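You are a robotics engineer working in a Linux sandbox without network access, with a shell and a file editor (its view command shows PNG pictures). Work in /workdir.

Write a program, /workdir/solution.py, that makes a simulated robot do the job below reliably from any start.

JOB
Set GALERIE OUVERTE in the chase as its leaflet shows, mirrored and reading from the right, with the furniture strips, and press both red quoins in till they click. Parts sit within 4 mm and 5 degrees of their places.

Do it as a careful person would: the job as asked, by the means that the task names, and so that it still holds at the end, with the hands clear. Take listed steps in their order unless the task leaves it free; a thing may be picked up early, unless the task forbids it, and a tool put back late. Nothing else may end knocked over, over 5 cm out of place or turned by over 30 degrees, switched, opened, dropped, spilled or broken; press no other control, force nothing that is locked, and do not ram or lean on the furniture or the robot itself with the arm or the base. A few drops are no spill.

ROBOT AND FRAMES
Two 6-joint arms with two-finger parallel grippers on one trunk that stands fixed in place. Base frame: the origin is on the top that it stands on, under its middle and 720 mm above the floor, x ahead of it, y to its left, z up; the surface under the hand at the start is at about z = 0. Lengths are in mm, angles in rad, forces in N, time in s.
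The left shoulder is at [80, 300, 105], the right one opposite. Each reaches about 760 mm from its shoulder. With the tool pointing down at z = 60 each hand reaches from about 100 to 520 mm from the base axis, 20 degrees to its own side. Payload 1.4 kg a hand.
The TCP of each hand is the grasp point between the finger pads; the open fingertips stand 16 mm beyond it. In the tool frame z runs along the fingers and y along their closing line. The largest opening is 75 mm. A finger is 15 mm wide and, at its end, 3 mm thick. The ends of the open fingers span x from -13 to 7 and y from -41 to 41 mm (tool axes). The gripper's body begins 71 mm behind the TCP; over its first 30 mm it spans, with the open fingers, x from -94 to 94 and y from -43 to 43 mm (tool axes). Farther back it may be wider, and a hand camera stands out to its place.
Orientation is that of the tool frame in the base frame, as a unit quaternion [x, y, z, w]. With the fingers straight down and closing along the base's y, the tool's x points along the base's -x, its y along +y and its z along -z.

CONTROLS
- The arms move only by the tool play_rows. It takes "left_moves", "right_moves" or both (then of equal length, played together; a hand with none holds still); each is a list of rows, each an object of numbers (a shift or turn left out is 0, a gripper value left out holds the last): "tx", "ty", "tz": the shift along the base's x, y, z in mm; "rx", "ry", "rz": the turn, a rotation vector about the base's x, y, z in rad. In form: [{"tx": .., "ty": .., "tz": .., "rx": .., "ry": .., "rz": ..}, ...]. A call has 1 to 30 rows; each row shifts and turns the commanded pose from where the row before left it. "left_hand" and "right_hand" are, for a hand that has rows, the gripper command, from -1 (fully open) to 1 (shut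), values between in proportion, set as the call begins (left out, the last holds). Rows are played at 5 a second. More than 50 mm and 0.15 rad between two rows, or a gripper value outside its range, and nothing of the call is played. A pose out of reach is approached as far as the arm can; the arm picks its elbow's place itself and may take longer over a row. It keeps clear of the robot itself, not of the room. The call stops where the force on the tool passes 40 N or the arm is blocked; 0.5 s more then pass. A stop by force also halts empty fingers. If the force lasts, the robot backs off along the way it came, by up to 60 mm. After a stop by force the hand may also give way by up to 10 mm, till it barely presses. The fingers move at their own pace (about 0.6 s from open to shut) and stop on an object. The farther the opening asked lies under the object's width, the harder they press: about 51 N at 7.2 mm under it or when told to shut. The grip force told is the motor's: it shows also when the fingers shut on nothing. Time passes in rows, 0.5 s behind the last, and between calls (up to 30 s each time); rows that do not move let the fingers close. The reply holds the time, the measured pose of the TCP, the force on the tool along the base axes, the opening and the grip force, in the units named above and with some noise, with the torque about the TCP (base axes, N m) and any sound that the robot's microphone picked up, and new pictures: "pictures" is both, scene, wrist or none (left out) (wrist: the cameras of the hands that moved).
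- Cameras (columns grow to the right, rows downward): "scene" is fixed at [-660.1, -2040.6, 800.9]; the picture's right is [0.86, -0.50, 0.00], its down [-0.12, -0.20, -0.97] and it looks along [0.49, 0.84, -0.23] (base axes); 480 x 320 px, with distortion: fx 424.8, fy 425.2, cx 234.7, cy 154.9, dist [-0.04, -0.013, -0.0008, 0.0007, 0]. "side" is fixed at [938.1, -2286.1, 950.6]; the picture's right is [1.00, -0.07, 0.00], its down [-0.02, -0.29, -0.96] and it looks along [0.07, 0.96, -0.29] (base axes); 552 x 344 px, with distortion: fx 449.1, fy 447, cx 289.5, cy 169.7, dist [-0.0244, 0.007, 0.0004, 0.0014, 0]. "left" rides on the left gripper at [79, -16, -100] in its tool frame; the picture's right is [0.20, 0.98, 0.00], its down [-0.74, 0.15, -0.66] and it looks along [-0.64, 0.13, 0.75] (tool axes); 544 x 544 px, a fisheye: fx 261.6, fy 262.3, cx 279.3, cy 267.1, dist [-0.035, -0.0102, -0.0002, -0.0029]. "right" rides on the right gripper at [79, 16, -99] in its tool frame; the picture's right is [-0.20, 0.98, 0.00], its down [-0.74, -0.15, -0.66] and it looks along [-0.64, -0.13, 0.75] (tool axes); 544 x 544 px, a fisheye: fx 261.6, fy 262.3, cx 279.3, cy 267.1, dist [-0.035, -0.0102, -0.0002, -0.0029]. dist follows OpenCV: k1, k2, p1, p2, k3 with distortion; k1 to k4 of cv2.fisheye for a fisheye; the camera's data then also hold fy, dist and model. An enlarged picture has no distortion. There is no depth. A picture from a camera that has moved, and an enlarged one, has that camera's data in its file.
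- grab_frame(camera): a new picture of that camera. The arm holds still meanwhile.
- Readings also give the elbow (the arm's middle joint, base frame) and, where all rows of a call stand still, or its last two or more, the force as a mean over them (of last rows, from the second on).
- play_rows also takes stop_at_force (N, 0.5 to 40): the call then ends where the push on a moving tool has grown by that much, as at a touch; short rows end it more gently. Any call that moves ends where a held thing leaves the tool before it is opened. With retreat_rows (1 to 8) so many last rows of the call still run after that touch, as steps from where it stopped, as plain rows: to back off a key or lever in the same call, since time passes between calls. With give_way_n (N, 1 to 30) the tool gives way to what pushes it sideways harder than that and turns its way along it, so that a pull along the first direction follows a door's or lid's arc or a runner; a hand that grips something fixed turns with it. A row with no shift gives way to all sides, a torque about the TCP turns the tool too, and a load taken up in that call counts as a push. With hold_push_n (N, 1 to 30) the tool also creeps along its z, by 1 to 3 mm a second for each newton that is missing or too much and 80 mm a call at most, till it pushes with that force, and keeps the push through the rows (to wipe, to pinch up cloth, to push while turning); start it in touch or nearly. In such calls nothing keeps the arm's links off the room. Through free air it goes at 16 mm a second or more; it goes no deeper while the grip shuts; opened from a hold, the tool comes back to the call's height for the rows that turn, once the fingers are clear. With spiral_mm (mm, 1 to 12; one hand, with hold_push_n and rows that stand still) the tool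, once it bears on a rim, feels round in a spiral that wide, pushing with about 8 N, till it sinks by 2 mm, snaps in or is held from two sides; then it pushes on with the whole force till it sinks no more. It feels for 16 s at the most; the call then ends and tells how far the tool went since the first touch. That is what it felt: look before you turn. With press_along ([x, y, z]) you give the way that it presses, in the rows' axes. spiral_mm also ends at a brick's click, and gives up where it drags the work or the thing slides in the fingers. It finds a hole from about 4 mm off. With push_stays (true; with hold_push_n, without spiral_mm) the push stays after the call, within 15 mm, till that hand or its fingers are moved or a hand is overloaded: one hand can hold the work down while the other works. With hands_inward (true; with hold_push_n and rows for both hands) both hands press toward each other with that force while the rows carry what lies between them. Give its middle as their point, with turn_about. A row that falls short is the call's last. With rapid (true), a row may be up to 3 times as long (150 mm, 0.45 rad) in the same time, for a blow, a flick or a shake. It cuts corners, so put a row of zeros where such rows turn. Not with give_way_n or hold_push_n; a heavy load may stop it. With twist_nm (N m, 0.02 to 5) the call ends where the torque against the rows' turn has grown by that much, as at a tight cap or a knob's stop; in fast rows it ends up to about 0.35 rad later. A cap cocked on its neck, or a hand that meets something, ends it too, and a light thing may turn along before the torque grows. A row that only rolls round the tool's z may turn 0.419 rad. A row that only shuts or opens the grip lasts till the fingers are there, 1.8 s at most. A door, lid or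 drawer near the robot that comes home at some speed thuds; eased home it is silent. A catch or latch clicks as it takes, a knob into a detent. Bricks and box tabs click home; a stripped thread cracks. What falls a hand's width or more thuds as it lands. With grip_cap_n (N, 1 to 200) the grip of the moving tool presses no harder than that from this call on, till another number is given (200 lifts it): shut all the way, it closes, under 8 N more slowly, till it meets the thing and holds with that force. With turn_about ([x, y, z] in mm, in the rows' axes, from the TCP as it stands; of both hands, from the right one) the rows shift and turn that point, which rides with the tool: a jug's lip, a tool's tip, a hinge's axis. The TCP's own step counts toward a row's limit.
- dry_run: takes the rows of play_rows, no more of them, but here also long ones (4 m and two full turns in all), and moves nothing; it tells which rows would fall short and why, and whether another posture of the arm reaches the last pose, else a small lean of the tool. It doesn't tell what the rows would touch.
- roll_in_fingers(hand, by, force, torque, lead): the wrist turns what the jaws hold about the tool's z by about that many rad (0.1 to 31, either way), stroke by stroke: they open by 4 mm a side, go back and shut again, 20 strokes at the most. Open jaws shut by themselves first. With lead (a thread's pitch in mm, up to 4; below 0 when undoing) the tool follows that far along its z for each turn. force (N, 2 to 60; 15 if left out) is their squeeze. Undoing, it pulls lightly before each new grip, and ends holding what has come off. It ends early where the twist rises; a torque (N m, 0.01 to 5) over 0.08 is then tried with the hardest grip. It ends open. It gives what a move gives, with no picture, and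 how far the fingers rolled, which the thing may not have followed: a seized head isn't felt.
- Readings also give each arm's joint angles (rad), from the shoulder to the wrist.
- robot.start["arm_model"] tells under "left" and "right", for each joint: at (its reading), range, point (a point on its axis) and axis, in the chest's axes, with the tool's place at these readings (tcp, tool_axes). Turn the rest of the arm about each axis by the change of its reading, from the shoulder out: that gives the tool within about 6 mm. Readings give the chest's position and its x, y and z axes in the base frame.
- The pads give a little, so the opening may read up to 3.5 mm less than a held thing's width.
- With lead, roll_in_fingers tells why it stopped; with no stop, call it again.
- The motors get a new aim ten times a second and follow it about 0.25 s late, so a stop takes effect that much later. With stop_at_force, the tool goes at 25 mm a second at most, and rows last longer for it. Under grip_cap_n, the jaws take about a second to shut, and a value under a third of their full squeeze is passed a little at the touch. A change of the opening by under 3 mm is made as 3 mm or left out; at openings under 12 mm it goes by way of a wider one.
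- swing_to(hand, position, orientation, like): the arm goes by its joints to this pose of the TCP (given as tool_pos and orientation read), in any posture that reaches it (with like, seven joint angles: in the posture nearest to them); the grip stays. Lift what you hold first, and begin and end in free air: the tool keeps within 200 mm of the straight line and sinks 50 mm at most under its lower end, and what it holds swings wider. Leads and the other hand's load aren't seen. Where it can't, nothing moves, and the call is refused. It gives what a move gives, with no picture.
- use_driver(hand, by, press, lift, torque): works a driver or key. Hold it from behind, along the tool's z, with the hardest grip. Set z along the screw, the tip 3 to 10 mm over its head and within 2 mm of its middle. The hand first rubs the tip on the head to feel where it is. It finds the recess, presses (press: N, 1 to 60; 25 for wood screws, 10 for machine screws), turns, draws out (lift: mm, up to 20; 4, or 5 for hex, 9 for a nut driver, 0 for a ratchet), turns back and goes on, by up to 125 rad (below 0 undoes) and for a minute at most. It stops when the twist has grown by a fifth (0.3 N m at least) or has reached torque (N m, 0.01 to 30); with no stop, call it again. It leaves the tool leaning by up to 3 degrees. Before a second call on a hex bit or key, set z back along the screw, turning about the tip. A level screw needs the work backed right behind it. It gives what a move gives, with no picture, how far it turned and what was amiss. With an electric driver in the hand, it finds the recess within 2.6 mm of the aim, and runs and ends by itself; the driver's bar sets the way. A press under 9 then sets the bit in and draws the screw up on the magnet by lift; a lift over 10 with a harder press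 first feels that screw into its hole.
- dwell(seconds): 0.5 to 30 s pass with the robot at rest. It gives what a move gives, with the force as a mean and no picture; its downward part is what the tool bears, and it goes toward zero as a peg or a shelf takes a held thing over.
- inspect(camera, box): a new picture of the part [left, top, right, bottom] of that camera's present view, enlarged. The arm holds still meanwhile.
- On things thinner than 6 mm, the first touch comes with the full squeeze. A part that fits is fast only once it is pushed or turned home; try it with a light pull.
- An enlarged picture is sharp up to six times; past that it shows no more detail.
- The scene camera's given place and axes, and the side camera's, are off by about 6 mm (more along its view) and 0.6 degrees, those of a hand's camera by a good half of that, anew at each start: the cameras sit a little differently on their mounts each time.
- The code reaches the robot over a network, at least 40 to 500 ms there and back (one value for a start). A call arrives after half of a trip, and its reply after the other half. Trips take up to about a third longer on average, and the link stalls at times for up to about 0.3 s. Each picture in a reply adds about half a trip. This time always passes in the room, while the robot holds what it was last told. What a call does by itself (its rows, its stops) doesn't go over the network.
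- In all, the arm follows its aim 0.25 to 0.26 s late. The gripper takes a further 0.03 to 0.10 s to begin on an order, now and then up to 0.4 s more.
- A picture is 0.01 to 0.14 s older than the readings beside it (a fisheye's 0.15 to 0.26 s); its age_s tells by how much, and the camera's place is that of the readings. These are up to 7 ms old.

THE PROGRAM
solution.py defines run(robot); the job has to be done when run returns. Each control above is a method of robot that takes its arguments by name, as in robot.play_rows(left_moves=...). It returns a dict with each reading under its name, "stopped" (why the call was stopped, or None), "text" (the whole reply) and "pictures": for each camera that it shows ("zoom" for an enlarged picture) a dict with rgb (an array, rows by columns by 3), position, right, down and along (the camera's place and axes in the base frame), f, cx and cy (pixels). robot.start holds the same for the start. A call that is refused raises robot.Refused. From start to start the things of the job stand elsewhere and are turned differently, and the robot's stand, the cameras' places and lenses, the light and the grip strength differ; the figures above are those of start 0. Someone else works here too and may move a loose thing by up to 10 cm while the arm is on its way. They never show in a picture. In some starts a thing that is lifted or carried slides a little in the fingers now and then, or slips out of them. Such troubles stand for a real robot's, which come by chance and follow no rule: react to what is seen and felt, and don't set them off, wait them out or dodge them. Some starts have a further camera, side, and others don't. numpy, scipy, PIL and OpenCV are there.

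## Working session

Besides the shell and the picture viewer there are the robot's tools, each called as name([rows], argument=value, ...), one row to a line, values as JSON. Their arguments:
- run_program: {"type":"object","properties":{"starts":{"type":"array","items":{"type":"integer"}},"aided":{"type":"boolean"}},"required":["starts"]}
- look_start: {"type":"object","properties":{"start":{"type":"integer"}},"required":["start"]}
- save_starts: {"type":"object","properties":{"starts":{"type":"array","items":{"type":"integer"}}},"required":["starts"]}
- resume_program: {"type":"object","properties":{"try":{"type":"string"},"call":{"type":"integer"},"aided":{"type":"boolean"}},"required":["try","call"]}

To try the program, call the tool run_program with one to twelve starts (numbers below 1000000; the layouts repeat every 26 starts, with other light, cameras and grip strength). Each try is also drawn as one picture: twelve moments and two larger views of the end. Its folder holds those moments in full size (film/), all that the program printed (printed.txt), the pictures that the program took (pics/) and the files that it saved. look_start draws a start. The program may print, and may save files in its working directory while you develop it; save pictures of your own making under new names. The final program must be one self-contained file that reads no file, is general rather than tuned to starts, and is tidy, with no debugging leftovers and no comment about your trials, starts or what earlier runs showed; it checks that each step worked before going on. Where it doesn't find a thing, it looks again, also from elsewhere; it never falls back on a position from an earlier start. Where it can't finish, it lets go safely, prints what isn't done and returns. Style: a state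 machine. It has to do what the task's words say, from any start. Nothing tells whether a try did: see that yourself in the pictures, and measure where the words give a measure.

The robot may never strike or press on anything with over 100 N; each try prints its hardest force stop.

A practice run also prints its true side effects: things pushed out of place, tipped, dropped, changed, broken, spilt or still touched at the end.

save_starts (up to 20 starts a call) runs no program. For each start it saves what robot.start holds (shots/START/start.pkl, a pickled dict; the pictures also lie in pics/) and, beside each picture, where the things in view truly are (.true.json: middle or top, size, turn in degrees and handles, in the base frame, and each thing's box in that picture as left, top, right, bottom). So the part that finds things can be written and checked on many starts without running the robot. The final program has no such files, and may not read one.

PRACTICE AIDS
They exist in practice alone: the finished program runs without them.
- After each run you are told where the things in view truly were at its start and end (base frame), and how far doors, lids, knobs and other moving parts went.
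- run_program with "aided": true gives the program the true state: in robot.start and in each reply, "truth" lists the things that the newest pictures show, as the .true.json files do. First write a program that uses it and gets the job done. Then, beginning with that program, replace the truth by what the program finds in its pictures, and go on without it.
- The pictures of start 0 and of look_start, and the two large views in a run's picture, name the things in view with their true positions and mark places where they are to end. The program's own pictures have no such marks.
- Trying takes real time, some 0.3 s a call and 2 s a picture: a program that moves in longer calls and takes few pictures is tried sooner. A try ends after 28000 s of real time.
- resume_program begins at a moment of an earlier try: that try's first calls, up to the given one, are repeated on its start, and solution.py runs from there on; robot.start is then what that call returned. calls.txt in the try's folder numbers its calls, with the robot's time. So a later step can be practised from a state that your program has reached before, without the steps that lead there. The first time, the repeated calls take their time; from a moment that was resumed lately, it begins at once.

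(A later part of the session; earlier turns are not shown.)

```bash
cd /workdir/runs && for r in 018_start5 018_start4 017_start1; do echo $r; awk '/^== CHOOSE/{exit} 1' $r/printed.txt | grep -E "NEW|GONE" | tr -s ' ' | tr '\n' ';'; echo; grep route $r/printed.txt | awk '{print $2,$3,$4,$5,$6,$7}' | tr '\n' ';'; echo; done
```

```text
018_start5
 NEW long strip [ 416. -124. 12.] 4; NEW quoin [ 471. -362. 12.] 4; NEW E [ 322. -403. 12.] 6; NEW E [ 398. -337. 12.] 3; NEW O [ 313. -282. 12.] 2; NEW I [ 242. -409. 12.] 2; NEW G [ 237. -348. 12.] 1; NEW L [ 317. -343. 12.] 7; NEW T [ 233. -288. 12.] 3; NEW chase [ 280. -114. 12.] 4; NEW quoin [ 463. -271. 12.] 4; NEW R [ 392. -277. 12.] 7; NEW long strip [399. 106. 12.] 4; NEW E [267. 315. 12.] 4; NEW A [272. 251. 12.] 4; NEW V [187. 309. 12.] 1; NEW U [352. 257. 12.] 6; NEW R [192. 245. 11.] 6; NEW short strip [439. 228. 12.] 5; NEW E [347. 321. 12.] 5;
left short strip [439. 228.] toolyaw;right short strip [302. 60.] toolyaw;right G [ 237. -349.] toolyaw;left A [272. 251.] toolyaw -85;right A [299. 83.] toolyaw 135;right L [ 317. -343.] toolyaw;right E [ 397. -336.] toolyaw;right R [ 392. -276.] toolyaw;right I [ 241. -408.] toolyaw;right E [ 322. -402.] toolyaw;right long strip [ 416. -124.];right O [ 313. -282.] toolyaw;left U [352. 257.] toolyaw -85;right U [299. 81.] toolyaw 135;left V [187. 309.] toolyaw -89;right V [225. 77.] toolyaw 135;left E [268. 314.] toolyaw -86;right E [275. 80.] toolyaw 135;left R [192. 245.] toolyaw -84;right R [224. 77.] toolyaw 135;right T [ 233. -289.] toolyaw;left E [348. 321.] toolyaw -85;right E [276. 79.] toolyaw 135;left long strip [399. 106.] toolyaw;right long strip [351. 61.] toolyaw;right quoin [ 464. -272.] toolyaw;right quoin [ 469. -362.] toolyaw;
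018_start4
 NEW quoin [ 455. -398. 12.] 1; NEW E [ 304. -429. 12.] 3; NEW E [ 384. -368. 12.] 0; NEW O [ 303. -309. 12.] -2; NEW I [ 224. -430. 12.] -1; NEW G [ 223. -369. 12.] -3; NEW L [ 304. -369. 12.] 3; NEW T [ 223. -309. 12.] -1; NEW chase [ 281. -139. 12.] 1; NEW long strip [ 416. -157. 12.] 1; NEW R [ 383. -308. 12.] 3; NEW long strip [414. 73. 12.] 0; NEW E [296. 291. 12.] 0; NEW A [297. 226. 12.] 1; NEW V [216. 291. 12.] -2; NEW U [377. 227. 12.] 2; NEW R [217. 226. 12.] 3; NEW short strip [462. 193. 12.] 1; NEW E [376. 292. 12.] 1;
left short strip [462. 192.] toolyaw;right short strip [313. 31.] toolyaw;right G [ 224. -370.] toolyaw;left A [297. 227.] toolyaw -89;right A [313. 32.] toolyaw 90;right L [ 304. -368.] toolyaw;right E [ 384. -367.] toolyaw;right R [ 383. -307.] toolyaw;right I [ 223. -429.] toolyaw;right E [ 304. -428.] toolyaw;right long strip [ 416. -157.];right O [ 303. -307.] toolyaw;left U [377. 227.] toolyaw -88;right U [314. 31.] toolyaw 90;left V [215. 290.] toolyaw 88;right V [238. 56.] toolyaw 45;left E [297. 291.] toolyaw -89;right E [289. 31.] toolyaw 90;left R [217. 226.] toolyaw -88;right R [264. 30.] toolyaw 90;right T [ 223. -309.] toolyaw;left E [377. 292.] toolyaw -88;right E [289. 31.] toolyaw 90;left long strip [414. 74.] toolyaw;right long strip [364. 33.] toolyaw;
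017_start1
 NEW E [ 322. -446. 12.] 3; NEW quoin [ 472. -412. 12.] 2; NEW I [ 241. -449. 12.] -0; NEW O [ 318. -325. 12.] -0; NEW E [ 400. -383. 12.] 1; NEW G [ 239. -388. 12.] -1; NEW L [ 320. -386. 12.] 5; NEW T [ 238. -327. 12.] 0; NEW long strip [ 429. -172. 12.] 2; NEW R [ 398. -323. 12.] 5; NEW long strip [421. 59. 12.] 2; NEW chase [ 292. -155. 12.] 2; NEW E [299. 273. 12.] 2; NEW V [219. 271. 12.] -1; NEW A [301. 209. 12.] 2; NEW R [221. 206. 12.] 3; NEW short strip [467. 178. 12.] 2; NEW E [379. 275. 12.] 3; NEW U [381. 210. 12.] 3;
left short strip [466. 177.] toolyaw;right short strip [321. 13.] toolyaw;right G [ 239. -389.] toolyaw;left A [301. 210.] toolyaw -88;right A [321. 40.] toolyaw 135;right L [ 319. -386.] toolyaw;right E [ 399. -384.] toolyaw;right R [ 397. -324.] toolyaw;right I [ 240. -449.] toolyaw;right I [ 259. -389.] toolyaw;right E [ 321. -446.] toolyaw;right long strip [ 428. -173.];left long strip [421. 58.] toolyaw;right long strip [371. 40.] toolyaw;
```

```bash
cd /workdir; ls; ls dev; wc -l dev/p*.py; cat dev/build.sh
```

```text
dev
pics
runs
shots
solution.py
start0
__pycache__
above.png
build.sh
calib.py
calposes.pkl
calposes2.pkl
dbg.py
dig.sh
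exp.py
glyph.pkl
glyph_extract.py
glyph_hand.py
glyphs.txt
harness.py
kin.py
main.py
main_v1.py
mont.py
p1_model.py
p2_vision.py
p2b_detect.py
p3_arm.py
p4_job.py
t_b.py
t_c.py
t_col.py
t_det.py
t_e.py
t_edges.py
t_fit.py
t_id.py
t_m.py
t_mm.py
t_plan.py
t_share.py
t_survey.py
vis0.py
wrap.py
x1.py
x2.py
x3.py
  257 dev/p1_model.py
  238 dev/p2_vision.py
  206 dev/p2b_detect.py
  184 dev/p3_arm.py
  541 dev/p4_job.py
 1426 total
#!/bin/bash
cd /workdir/dev
python3 - <<'PY'
import os
s=''.join(open(f).read() for f in ('p1_model.py','p2_vision.py','p2b_detect.py','p3_arm.py','p4_job.py') if os.path.exists(f))
s=s.replace('#GLYPHS#\n',open('glyphs.txt').read() if os.path.exists('glyphs.txt') else 'GLYPHS = {}\n')
open('main.py','w').write(s.rstrip()+'\n')
PY
```

```bash
cd /workdir/dev; cat p1_model.py p2_vision.py
```

```text
"""Sets GALERIE OUVERTE in the chase, adds the furniture and presses the quoins home.

The hand cameras are located against a model of the things on the board, so that every
move is made in the board's frame and not by the motors' readings alone.  The right hand
sets all parts; the left hand passes over those that lie beyond the right one's reach.
Lengths are in mm and angles in rad.
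"""
import copy
import enum
import itertools
from collections import Counter
from dataclasses import dataclass
from typing import NamedTuple

import cv2
import numpy as np
from scipy.spatial.transform import Rotation

# ---------------------------------------------------------------------------- poses


def pose(position=(0, 0, 0), rotation=None):
    matrix = np.eye(4)
    matrix[:3, 3] = position
    if rotation is not None:
        matrix[:3, :3] = rotation
    return matrix


def turn(vector):
    return pose(rotation=Rotation.from_rotvec(vector).as_matrix())


def flat(x, y, z, yaw=0.0):
    return pose((x, y, z)) @ turn((0, 0, yaw))


def inverse(matrix):
    return pose(-matrix[:3, :3].T @ matrix[:3, 3], matrix[:3, :3].T)


def apply(matrix, points):
    return np.asarray(points, float) @ matrix[:3, :3].T + matrix[:3, 3]


def nudged(matrix, step):
    """The pose shifted by step[:3] and turned about its own origin by step[3:]."""
    return pose(matrix[:3, 3] + step[:3], turn(step[3:])[:3, :3] @ matrix[:3, :3])


def difference(matrix, other):
    """The step that nudges other to matrix."""
    rotation = Rotation.from_matrix(matrix[:3, :3] @ other[:3, :3].T)
    return np.r_[matrix[:3, 3] - other[:3, 3], rotation.as_rotvec()]


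def yaw_of(matrix):
    return np.arctan2(-matrix[0, 1], matrix[1, 1])


def wrap(angle, period=2 * np.pi):
    return (angle + period / 2) % period - period / 2


def length(vector):
    return float(np.linalg.norm(vector))


# ---------------------------------------------------------------------------- the things
# A thing's origin is the middle of its underside.  As set in the chase, its x points
# away from the robot and its y to the left.

BOARD_TOP = 12.0
BOARD_SIZE = (318.0, 798.0, 12.0)
CHASE_SIZE = (168.0, 234.0, 16.0)
HOLLOW = (138.0, 204.0)
FLOOR = 3.0
SEATS = (-55.0, 55.0)
QUOIN_PROUD = 2.2
LETTER_DEPTH, LETTER_HEIGHT, SHOULDER = 42.0, 23.0, 20.0
LETTER_WIDTH = {"G": 31.0, "A": 33.0, "L": 25.6, "E": 24.0, "R": 29.5, "I": 17.5,
                "O": 27.7, "U": 26.4, "V": 30.0, "T": 23.0}
BAR_SIZE = {"long strip": (17.0, 186.0, 16.0), "short strip": (17.0, 119.0, 16.0),
            "quoin": (18.0, 50.0, 18.0)}

#GLYPHS#

# Usual colours of the materials: lit from above, and on a side.
COLOURS = {
    "table": ((98, 122, 97), (98, 122, 97)),
    "board": ((201, 166, 108), (105, 80, 42)),
    "wood": ((198, 156, 94), (113, 78, 36)),
    "ink": ((75, 71, 63), (34, 25, 16)),
    "iron": ((112, 112, 107), (29, 30, 29)),
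    "outer iron": ((112, 112, 107), (72, 57, 35)),
    "white": ((175, 172, 162), (90, 90, 86)),
    "mark": ((177, 60, 52), (177, 60, 52)),
    "long strip": ((160, 102, 60), (54, 28, 10)),
    "short strip": ((130, 72, 53), (53, 29, 20)),
    "quoin": ((190, 76, 68), (81, 24, 14)),
}
MATERIAL = {name: 2 * index for index, name in enumerate(COLOURS)}
PALETTE = np.array([colour for pair in COLOURS.values() for colour in pair], float)
GLYPH_SCALE = 8


def block(size, centre=(0.0, 0.0), foot=0.0):
    low = np.array([centre[0] - size[0] / 2, centre[1] - size[1] / 2, foot])
    return low, low + size


def points_along(start, end, spacing, margin):
    span = length(end - start)
    count = max(int((span - 2 * margin) / spacing), 1)
    share = (margin + (np.arange(count) + 0.5) * (span - 2 * margin) / count) / span
    return start + share[:, None] * (end - start), np.tile((end - start) / span, (count, 1))


def box_edges(low, high, spacing, top_only=False):
    ring = np.array([(low[0], low[1]), (high[0], low[1]), (high[0], high[1]), (low[0], high[1])])
    lines = []
    for here, there in zip(ring, np.roll(ring, -1, axis=0)):
        lines.append((np.r_[here, high[2]], np.r_[there, high[2]]))
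        if not top_only:
            lines.append((np.r_[here, low[2]], np.r_[there, low[2]]))
            lines.append((np.r_[here, low[2]], np.r_[here, high[2]]))
    return [points_along(a, b, spacing, 1.2) for a, b in lines if length(b - a) > 3]


class Thing:
    """A rigid thing made of boxes, with points on its edges for fitting it to pictures."""

    def __init__(self, kind, place=None):
        self.kind = kind
        self.pose = np.eye(4) if place is None else place
        self.is_letter = kind in LETTER_WIDTH
        self.glyph = None
        if kind == "board":
            self.size = np.array(BOARD_SIZE)
            self.boxes = [(*block(self.size), "board")]
            edges = box_edges(*block(self.size), 5.0)
        elif kind == "chase":
            edges = self._shape_chase()
        elif self.is_letter:
            self.size = np.array([LETTER_DEPTH, LETTER_WIDTH[kind], LETTER_HEIGHT])
            body = block((*self.size[:2], SHOULDER))
            self.boxes = [(*body, "wood")]
            edges = box_edges(*body, 3.0)
        else:
            self.size = np.array(BAR_SIZE[kind])
            self.boxes = [(*block(self.size), kind)]
            edges = box_edges(*block(self.size), 2.0)
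            if kind == "quoin":
                stripe = block((2.4, 44.0, 0.05), foot=self.size[2])
                self.boxes.append((*stripe, "white"))
                edges += box_edges(*stripe, 3.0, top_only=True)
        self.relief_from = sum(len(points) for points, _ in edges)
        if self.is_letter and kind in GLYPHS:
            edges += self._shape_glyph()
        self.points = np.vstack([points for points, _ in edges])
        self.tangents = np.vstack([tangents for _, tangents in edges])

    def _shape_chase(self):
        self.size = np.array(CHASE_SIZE)
        depth, width, height = CHASE_SIZE
        rim = (depth - HOLLOW[0]) / 2
        self.boxes = [(*block((depth, width, FLOOR)), "iron")]
        for side in (-1, 1):
            self.boxes.append((*block((rim, width, height), (side * (depth - rim) / 2, 0)), "iron"))
            self.boxes.append((*block((depth, rim, height), (0, side * (width - rim) / 2)), "iron"))
            self.boxes.append((*block((0.1, width, height), (side * depth / 2, 0)), "outer iron"))
            self.boxes.append((*block((depth, 0.1, height), (0, side * width / 2)), "outer iron"))
        edges = box_edges(*block(self.size), 2.5)
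        edges += box_edges(*block((*HOLLOW, height)), 2.5, top_only=True)
        for seat in SEATS:
            mark = block((4.0, 50.0, 0.05), (-HOLLOW[0] / 2 - 4.0, seat), height)
            self.boxes.append((*mark, "mark"))
            edges += box_edges(*mark, 2.5, top_only=True)
            for side in (-1, 1):
                tick = block((16.0, 2.5, 3.0), (-HOLLOW[0] / 2 + 8.0, seat + side * 27.0), FLOOR)
                self.boxes.append((*tick, "white"))
        return edges

    def _shape_glyph(self):
        outlines = [np.array(ring.split(), float).reshape(-1, 2) / 10 for ring in GLYPHS[self.kind]]
        self.glyph = np.zeros((48 * GLYPH_SCALE, 48 * GLYPH_SCALE), np.uint8)
        cv2.fillPoly(self.glyph, [np.round((ring[:, ::-1] + 24) * GLYPH_SCALE).astype(np.int32)
                                  for ring in outlines], 1)
        edges = []
        for ring in outlines:
            corners = np.c_[ring, np.full(len(ring), LETTER_HEIGHT)]
            for a, b in zip(corners, np.roll(corners, -1, axis=0)):
                if length(b - a) > 1.5:
                    edges.append(points_along(a, b, 1.6, 0.5))
        return edges

    def inked(self, points):
        cell = np.clip(np.round((points[:, :2] + 24) * GLYPH_SCALE), 0, len(self.glyph) - 1).astype(int)
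        return self.glyph[cell[:, 0], cell[:, 1]] > 0

    def edges_from(self, eye):
        """Edge points and their directions in the board's frame, as they show from the eye."""
        points = self.points.copy()
        relief, along = points[self.relief_from:], self.tangents[self.relief_from:]
        to_eye = apply(inverse(self.pose), eye) - relief
        facing = along[:, 1] * to_eye[:, 0] - along[:, 0] * to_eye[:, 1] > 0
        relief[facing, 2] = SHOULDER
        return apply(self.pose, points), self.tangents @ self.pose[:3, :3].T

    def hit(self, eye, rays):
        """For each ray, the distance to this thing and the index of the colour met there."""
        eye, rays = apply(inverse(self.pose), eye), rays @ self.pose[:3, :3]
        rays = np.where(np.abs(rays) < 1e-9, 1e-9, rays)
        distance, colour = np.full(len(rays), np.inf), np.zeros(len(rays), int)
        for low, high, material in self.boxes:
            first, second = (low - eye) / rays, (high - eye) / rays
            entries = np.minimum(first, second)
            entry = entries.max(axis=1)
            met = (entry <= np.maximum(first, second).min(axis=1)) & (entry > 0) & (entry < distance)
            distance[met] = entry[met]
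            colour[met] = MATERIAL[material] + (np.abs(self.pose[2, entries[met].argmax(axis=1)]) < 0.7)
        if self.glyph is not None:
            for level in np.linspace(LETTER_HEIGHT, SHOULDER + 0.05, 4):
                entry = (level - eye[2]) / rays[:, 2]
                met = (entry > 0) & (entry < distance) & self.inked(eye + entry[:, None] * rays)
                distance[met] = entry[met]
                colour[met] = MATERIAL["ink"] + (level < LETTER_HEIGHT)
        return distance, colour

    def at(self, place):
        twin = copy.copy(self)
        twin.pose = place
        return twin

    @property
    def centre(self):
        return apply(self.pose, (0, 0, self.size[2] / 2))

    def footprint(self, margin=0.0):
        signs = np.array([(-1, -1), (1, -1), (1, 1), (-1, 1)])
        return apply(self.pose, np.c_[signs * (self.size[:2] / 2 + margin), np.zeros(4)])[:, :2]


def cast(things, eye, rays):
    """For each ray: the distance, the index of the thing (-1 for the table) and the colour met."""
    distance = eye[2] / np.maximum(-rays[:, 2], 1e-6)
    owner, colour = np.full(len(rays), -1), np.full(len(rays), MATERIAL["table"])
    for index, thing in enumerate(things):
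        offset = thing.centre - eye
        near = np.flatnonzero(offset @ offset - (rays @ offset) ** 2 < thing.size @ thing.size / 4 + 1)
        if len(near):
            reach, met_colour = thing.hit(eye, rays[near])
            met = reach < distance[near]
            distance[near[met]], owner[near[met]], colour[near[met]] = reach[met], index, met_colour[met]
    return distance, owner, colour


# ---------------------------------------------------------------------------- pictures

TIP = 16.0
# Sections of a finger: height in the tool's z, its span in x, and its thickness in front.
FINGER = ((TIP, -5.9, 6.2, 2.6), (-10.0, -26.2, 6.2, 7.2), (-35.0, -43.0, 7.5, 20.0),
          (-56.0, -52.0, 9.0, 33.0), (-72.0, -52.0, 12.0, 33.0))
PALM = np.array([(x, y, z) for x in (-55, 14) for y in (-70, -20, 20, 70) for z in (-69, -100, -150)])


def finger_corners(section, side, opening):
    height, back, front, thickness = section
    return [(x, side * (opening / 2 + y), height)
            for x, y in ((back, 0), (front, 0), (front, thickness), (back, 2.6))]


def camera_pose(picture):
    axes = np.array([picture["right"], picture["down"], picture["along"]]).T
    return pose(picture["position"], Rotation.from_matrix(axes).as_matrix())


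def tone(rgb):
    """Brightness, redness and greenness on a log scale, where a colour cast is only an offset."""
    red, green, blue = np.moveaxis(np.log(np.maximum(rgb, 0) + 10.0), -1, 0)
    return np.stack([(red + green + blue) / 3, red - blue, green - (red + blue) / 2], axis=-1)


PALETTE_TONE = tone(PALETTE)
# How the scatter of an edge's change in brightness, redness and greenness grows with each of them.
EDGE_SCATTER = np.array([(0.45, 0.25, 0.06), (0.12, 0.42, 0.12), (0.1, 0.1, 0.4)])


def square_grid(centre, count, cell):
    steps = np.arange(-count, count + 1) * cell
    return centre + np.stack(np.meshgrid(steps, steps, 0, indexing="ij"), axis=-1)[:, :, 0]


class View:
    """A hand camera's picture, with the camera's pose in the board's frame."""

    def __init__(self, picture, camera, mount, opening):
        self.picture, self.pose = picture, camera
        self.rgb = picture["rgb"].astype(np.float32)
        self.focal = np.array([picture["f"], picture.get("fy", picture["f"])])
        self.middle = np.array([picture["cx"], picture["cy"]])
        self.lens = picture["dist"] if picture.get("model") == "fisheye" else None
        self.clear = self._clear_pixels(mount, opening)
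        self.rgb *= self._white_balance()

    @property
    def eye(self):
        return self.pose[:3, 3]

    def _bend(self, angle):
        k, square = self.lens, angle * angle
        return 1 + square * (k[0] + square * (k[1] + square * (k[2] + square * k[3])))

    def pixels_of(self, local):
        if self.lens is None:
            scale = 1 / np.maximum(local[:, 2], 1e-3)
        else:
            radius = np.hypot(local[:, 0], local[:, 1]) + 1e-9
            angle = np.minimum(np.arctan2(radius, local[:, 2]), 1.3)
            scale = angle * self._bend(angle) / radius
        return local[:, :2] * scale[:, None] * self.focal + self.middle

    def project(self, points):
        return self.pixels_of(apply(inverse(self.pose), points))

    def rays(self, pixels):
        plane = (pixels - self.middle) / self.focal
        radius = np.hypot(plane[:, 0], plane[:, 1]) + 1e-9
        angle = np.arctan(radius) if self.lens is None else radius
        for _ in range(0 if self.lens is None else 6):
            angle = radius / self._bend(np.minimum(angle, 1.3))
        return np.c_[plane * (np.sin(angle) / radius)[:, None], np.cos(angle)] @ self.pose[:3, :3].T

    def _clear_pixels(self, mount, opening):
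        """Marks the pixels that show the room, and not the hand or the lens's dark rim."""
        rows, columns = self.rgb.shape[:2]
        clear = np.zeros((rows, columns), np.uint8)
        if self.lens is None:
            clear[3:-3, 3:-3] = 1
        else:
            cv2.circle(clear, tuple(int(v) for v in np.round(self.middle)), min(rows, columns) // 2 - 6, 1, -1)
            clear[:3], clear[-3:], clear[:, :3], clear[:, -3:] = 0, 0, 0, 0
        solids = [finger_corners(a, side, opening) + finger_corners(b, side, opening)
                  for side in (-1, 1) for a, b in zip(FINGER, FINGER[1:])]
        for solid in solids + [PALM]:
            hull = cv2.convexHull(np.round(self.pixels_of(apply(inverse(mount), solid))).astype(np.int32))
            cv2.fillConvexPoly(clear, hull, 0)
        return cv2.erode(clear, np.ones((7, 7), np.uint8))

    def _white_balance(self):
        """Gains for the three channels that give the board its usual colour."""
        pixels = self.project(square_grid((*self.eye[:2], BOARD_TOP), 50, 5.0).reshape(-1, 3))
        colours = self.colours_at(pixels[None])[0, self.is_clear(pixels)]
        usual = seen = PALETTE[MATERIAL["board"]]
        for share in (1.0, 0.7, 0.5, 0.5):
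            alike = np.all(np.abs(tone(colours) - tone(seen)) < share * np.array([0.9, 0.4, 0.2]), axis=1)
            if alike.sum() > 100:
                seen = np.median(colours[alike], axis=0)
        return usual / seen

    def is_clear(self, pixels):
        cell = np.round(np.clip(pixels, 0, np.array(self.clear.shape[::-1]) - 1)).astype(int)
        return self.clear[cell[..., 1], cell[..., 0]] > 0

    def colours_at(self, pixels):
        pixels = pixels.astype(np.float32)
        return cv2.remap(self.rgb, pixels[..., 0], pixels[..., 1], cv2.INTER_LINEAR)


def mount_by_fingers(view, mount, opening):
    """The camera's pose on the tool, shifted until the fingers' outline lies on their picture."""
    lines = []
    for side in (-1, 1):
        tip, middle, root = (np.array(finger_corners(section, side, opening)) for section in FINGER[:3])
        outline = [root[0], middle[0], tip[0], tip[1], tip[2], middle[2]][::side]
        spacings = (4.0, 2.5, 2.0, 0.25, 1.5)[::side]
        lines += [points_along(a, b, spacing, 0.4) for a, b, spacing in zip(outline, outline[1:], spacings)]
    points, tangents = (np.vstack(column) for column in zip(*lines))
    local = apply(inverse(mount), points)
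    along = view.pixels_of(local + 0.3 * tangents @ mount[:3, :3]) - view.pixels_of(local)
    normals = along[:, ::-1] * (1, -1) / np.linalg.norm(along, axis=1)[:, None]
    shift = np.zeros(3)
    for span, step, width in ((10.0, 1.0, 1.5), (1.2, 0.2, 0.8)):
        steps = np.arange(-span, span + 0.01, step)
        shifts = shift + np.stack(np.meshgrid(steps, steps, 1.5 * steps), axis=-1).reshape(-1, 3)
        pixels = view.pixels_of((local + shifts[:, None]).reshape(-1, 3)).reshape(len(shifts), -1, 2)
        outside, inside = (view.colours_at(pixels + k * width * normals).max(axis=2) for k in (1, -1))
        shift = shifts[np.minimum(outside - inside, 70).sum(axis=1).argmax()]
    return mount @ pose(-shift)


def expected_edges(view, things, wanted):
    """The visible edge points of the wanted things, with the change of tone across each."""
    owner = np.concatenate([np.full(len(thing.points), index) for index, thing in enumerate(wanted)])
    lengthwise = np.concatenate([np.abs(thing.tangents[:, 1]) > 0.7 for thing in wanted])
    points, tangents = (np.vstack(column) for column in zip(*(thing.edges_from(view.eye) for thing in wanted)))
    pixels = view.project(points)
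    along = view.project(points + 0.5 * tangents) - pixels
    stretch = np.linalg.norm(along, axis=1) + 1e-9
    normals = along[:, ::-1] * (1, -1) / stretch[:, None]
    keep = view.is_clear(pixels) & (stretch > 0.15)
    owner, lengthwise, points, pixels, normals, stretch = (
        a[keep] for a in (owner, lengthwise, points, pixels, normals, stretch))
    offset = points - view.eye
    reach = np.linalg.norm(offset, axis=1)
    rays = np.vstack([offset / reach[:, None]] + [view.rays(pixels + s * normals) for s in (-1.6, -0.3, 0.3, 1.6)])
    distance, _, colour = (a.reshape(5, -1) for a in cast(things, view.eye, rays))
    change = PALETTE_TONE[colour[4]] - PALETTE_TONE[colour[1]]
    contrast = np.linalg.norm(change / (0.3, 0.12, 0.08), axis=1)
    keep = ((distance[0] > reach - 0.7) & (contrast > 1.1)
            & (colour[1] // 2 == colour[2] // 2) & (colour[3] // 2 == colour[4] // 2) & (colour[2] != colour[3]))
    weight = np.minimum(stretch * 2.5, 1.0) * np.minimum(contrast / 3, 1.0)
    return tuple(a[keep] for a in (owner, lengthwise, points, pixels, normals, change, weight))


def find_edges(view, pixels, normals, change, radius, count=3):
    """Searches along each normal for steps of the expected kind; gives their offsets and merits."""
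    offsets = np.arange(-radius - 2, radius + 2.01, 0.5)
    line = pixels[:, None] + offsets[None, :, None] * normals[:, None]
    side = normals[:, None, ::-1] * (0.8, -0.8)
    profile = sum(view.colours_at(line + k * side) for k in (-1, 0, 1)) / 3
    tones = tone(profile)
    seen = tones[:, 8:] - tones[:, :-8]
    spread = (0.25, 0.07, 0.05) + np.abs(change) @ EDGE_SCATTER
    direction = change / spread ** 2
    response = np.einsum("nsk,nk->ns", seen, direction) / np.einsum("nk,nk->n", change, direction)[:, None]
    mismatch = (((seen - change[:, None]) / spread[:, None]) ** 2).sum(axis=2)
    per_channel = direction @ np.array([(1 / 3, 1 / 3, 1 / 3), (1, 0, -1), (-0.5, 1, -0.5)])
    slope = (profile[:, 6:-2] + profile[:, 5:-3] - profile[:, 3:-5] - profile[:, 2:-6])
    step = profile[:, 8:] - profile[:, :-8]
    axis = step + 0.5 * step * (per_channel[:, None] * step > 0)
    sharp = np.einsum("nsk,nsk->ns", slope, axis) / (np.linalg.norm(axis, axis=2) + 1e-6)
    before, here, after = sharp[:, :-2], sharp[:, 1:-1], sharp[:, 2:]
    peak = (here >= before) & (here > after) & (response[:, 1:-1] > 0.3) & view.is_clear(line[:, 5:-5])
    merit = peak * np.minimum(response[:, 1:-1], 1.0) / (1 + mismatch[:, 1:-1] / 4)
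    place = offsets[5:-5] + 0.25 * (before - after) / np.minimum(before - 2 * here + after, -1e-6)
    best = np.argsort(-merit, axis=1)[:, :count]
    return np.take_along_axis(place, best, axis=1), np.take_along_axis(merit, best, axis=1)


class Found(NamedTuple):
    """How many of a thing's edge points are in sight, and the share of them that the picture shows:
    of all, and of the lengthwise or the crosswise ones, whichever is less."""
    sight: float = 0.0
    share: float = 0.0
    both_ways: float = 0.0


def fit(view, things, spreads, radii=(10, 6, 3, 2)):
    """Moves the view and the things in spreads so that the things' edges meet those in the picture.

    spreads gives, for the view and for each thing that is to be used, how far it may be off in
    x, y, z and about these axes (0 for what is known).  Gives what was found of each thing.
    """
    used = [thing for thing in things if thing in spreads]
    movers = [view] + used
    starts = [mover.pose for mover in movers]
    stiffness = 1 / np.maximum(np.concatenate([spreads[mover] for mover in movers]), 1e-6) ** 2
    for radius in radii:
        owner, lengthwise, points, pixels, normals, change, weight = expected_edges(view, things, used)
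        if len(owner) < 5:
            return {thing: Found() for thing in used}
        owner = owner + 1
        place, merit = find_edges(view, pixels, normals, change, radius)
        frames = np.array([mover.pose for mover in movers])[owner]
        local = np.einsum("nji,nj->ni", frames[:, :3, :3], points - frames[:, :3, 3])
        rows = np.arange(len(owner))
        for scale in np.geomspace(0.6 * radius, max(0.25 * radius, 0.6), 4):
            frames = np.array([mover.pose for mover in movers])[owner]
            lever = np.einsum("nij,nj->ni", frames[:, :3, :3], local)
            points = lever + frames[:, :3, 3]
            now = view.project(points)
            gaps = place - np.einsum("nk,nk->n", now - pixels, normals)[:, None]
            liking = merit / (1 + (gaps / scale) ** 2) ** 2
            choice = liking.argmax(axis=1)
            gap, trust = gaps[rows, choice], liking[rows, choice] * weight / scale ** 2
            pull = np.stack([np.einsum("nk,nk->n", view.project(points + 0.1 * axis) - now, normals) * 10
                             for axis in np.eye(3)], axis=1)
            jacobian = np.zeros((len(owner), len(movers), 6))
            jacobian[:, 0] = -np.c_[pull, np.cross(points - view.eye, pull)]
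            jacobian[rows, owner] = np.c_[pull, np.cross(lever, pull)]
            jacobian = jacobian.reshape(len(owner), -1)
            drift = np.concatenate([difference(mover.pose, start) for mover, start in zip(movers, starts)])
            step = np.linalg.solve((jacobian.T * trust) @ jacobian + np.diag(stiffness),
                                   jacobian.T @ (trust * gap) - stiffness * drift)
            for mover, part in zip(movers, step.reshape(-1, 6)):
                mover.pose = nudged(mover.pose, part)
    found = (np.abs(gap) < 1.0) & (merit[rows, choice] > 0.15)
    sight, hits = (np.bincount(2 * owner + lengthwise, amount, 2 * len(movers)).reshape(-1, 2)
                   for amount in (weight, weight * found))
    shares = hits.sum(axis=1) / np.maximum(sight.sum(axis=1), 1e-6)
    both_ways = ((hits + 4 * shares[:, None]) / (sight + 4)).min(axis=1)
    return dict(zip(used, map(Found, sight.sum(axis=1)[1:], shares[1:], both_ways[1:])))
```

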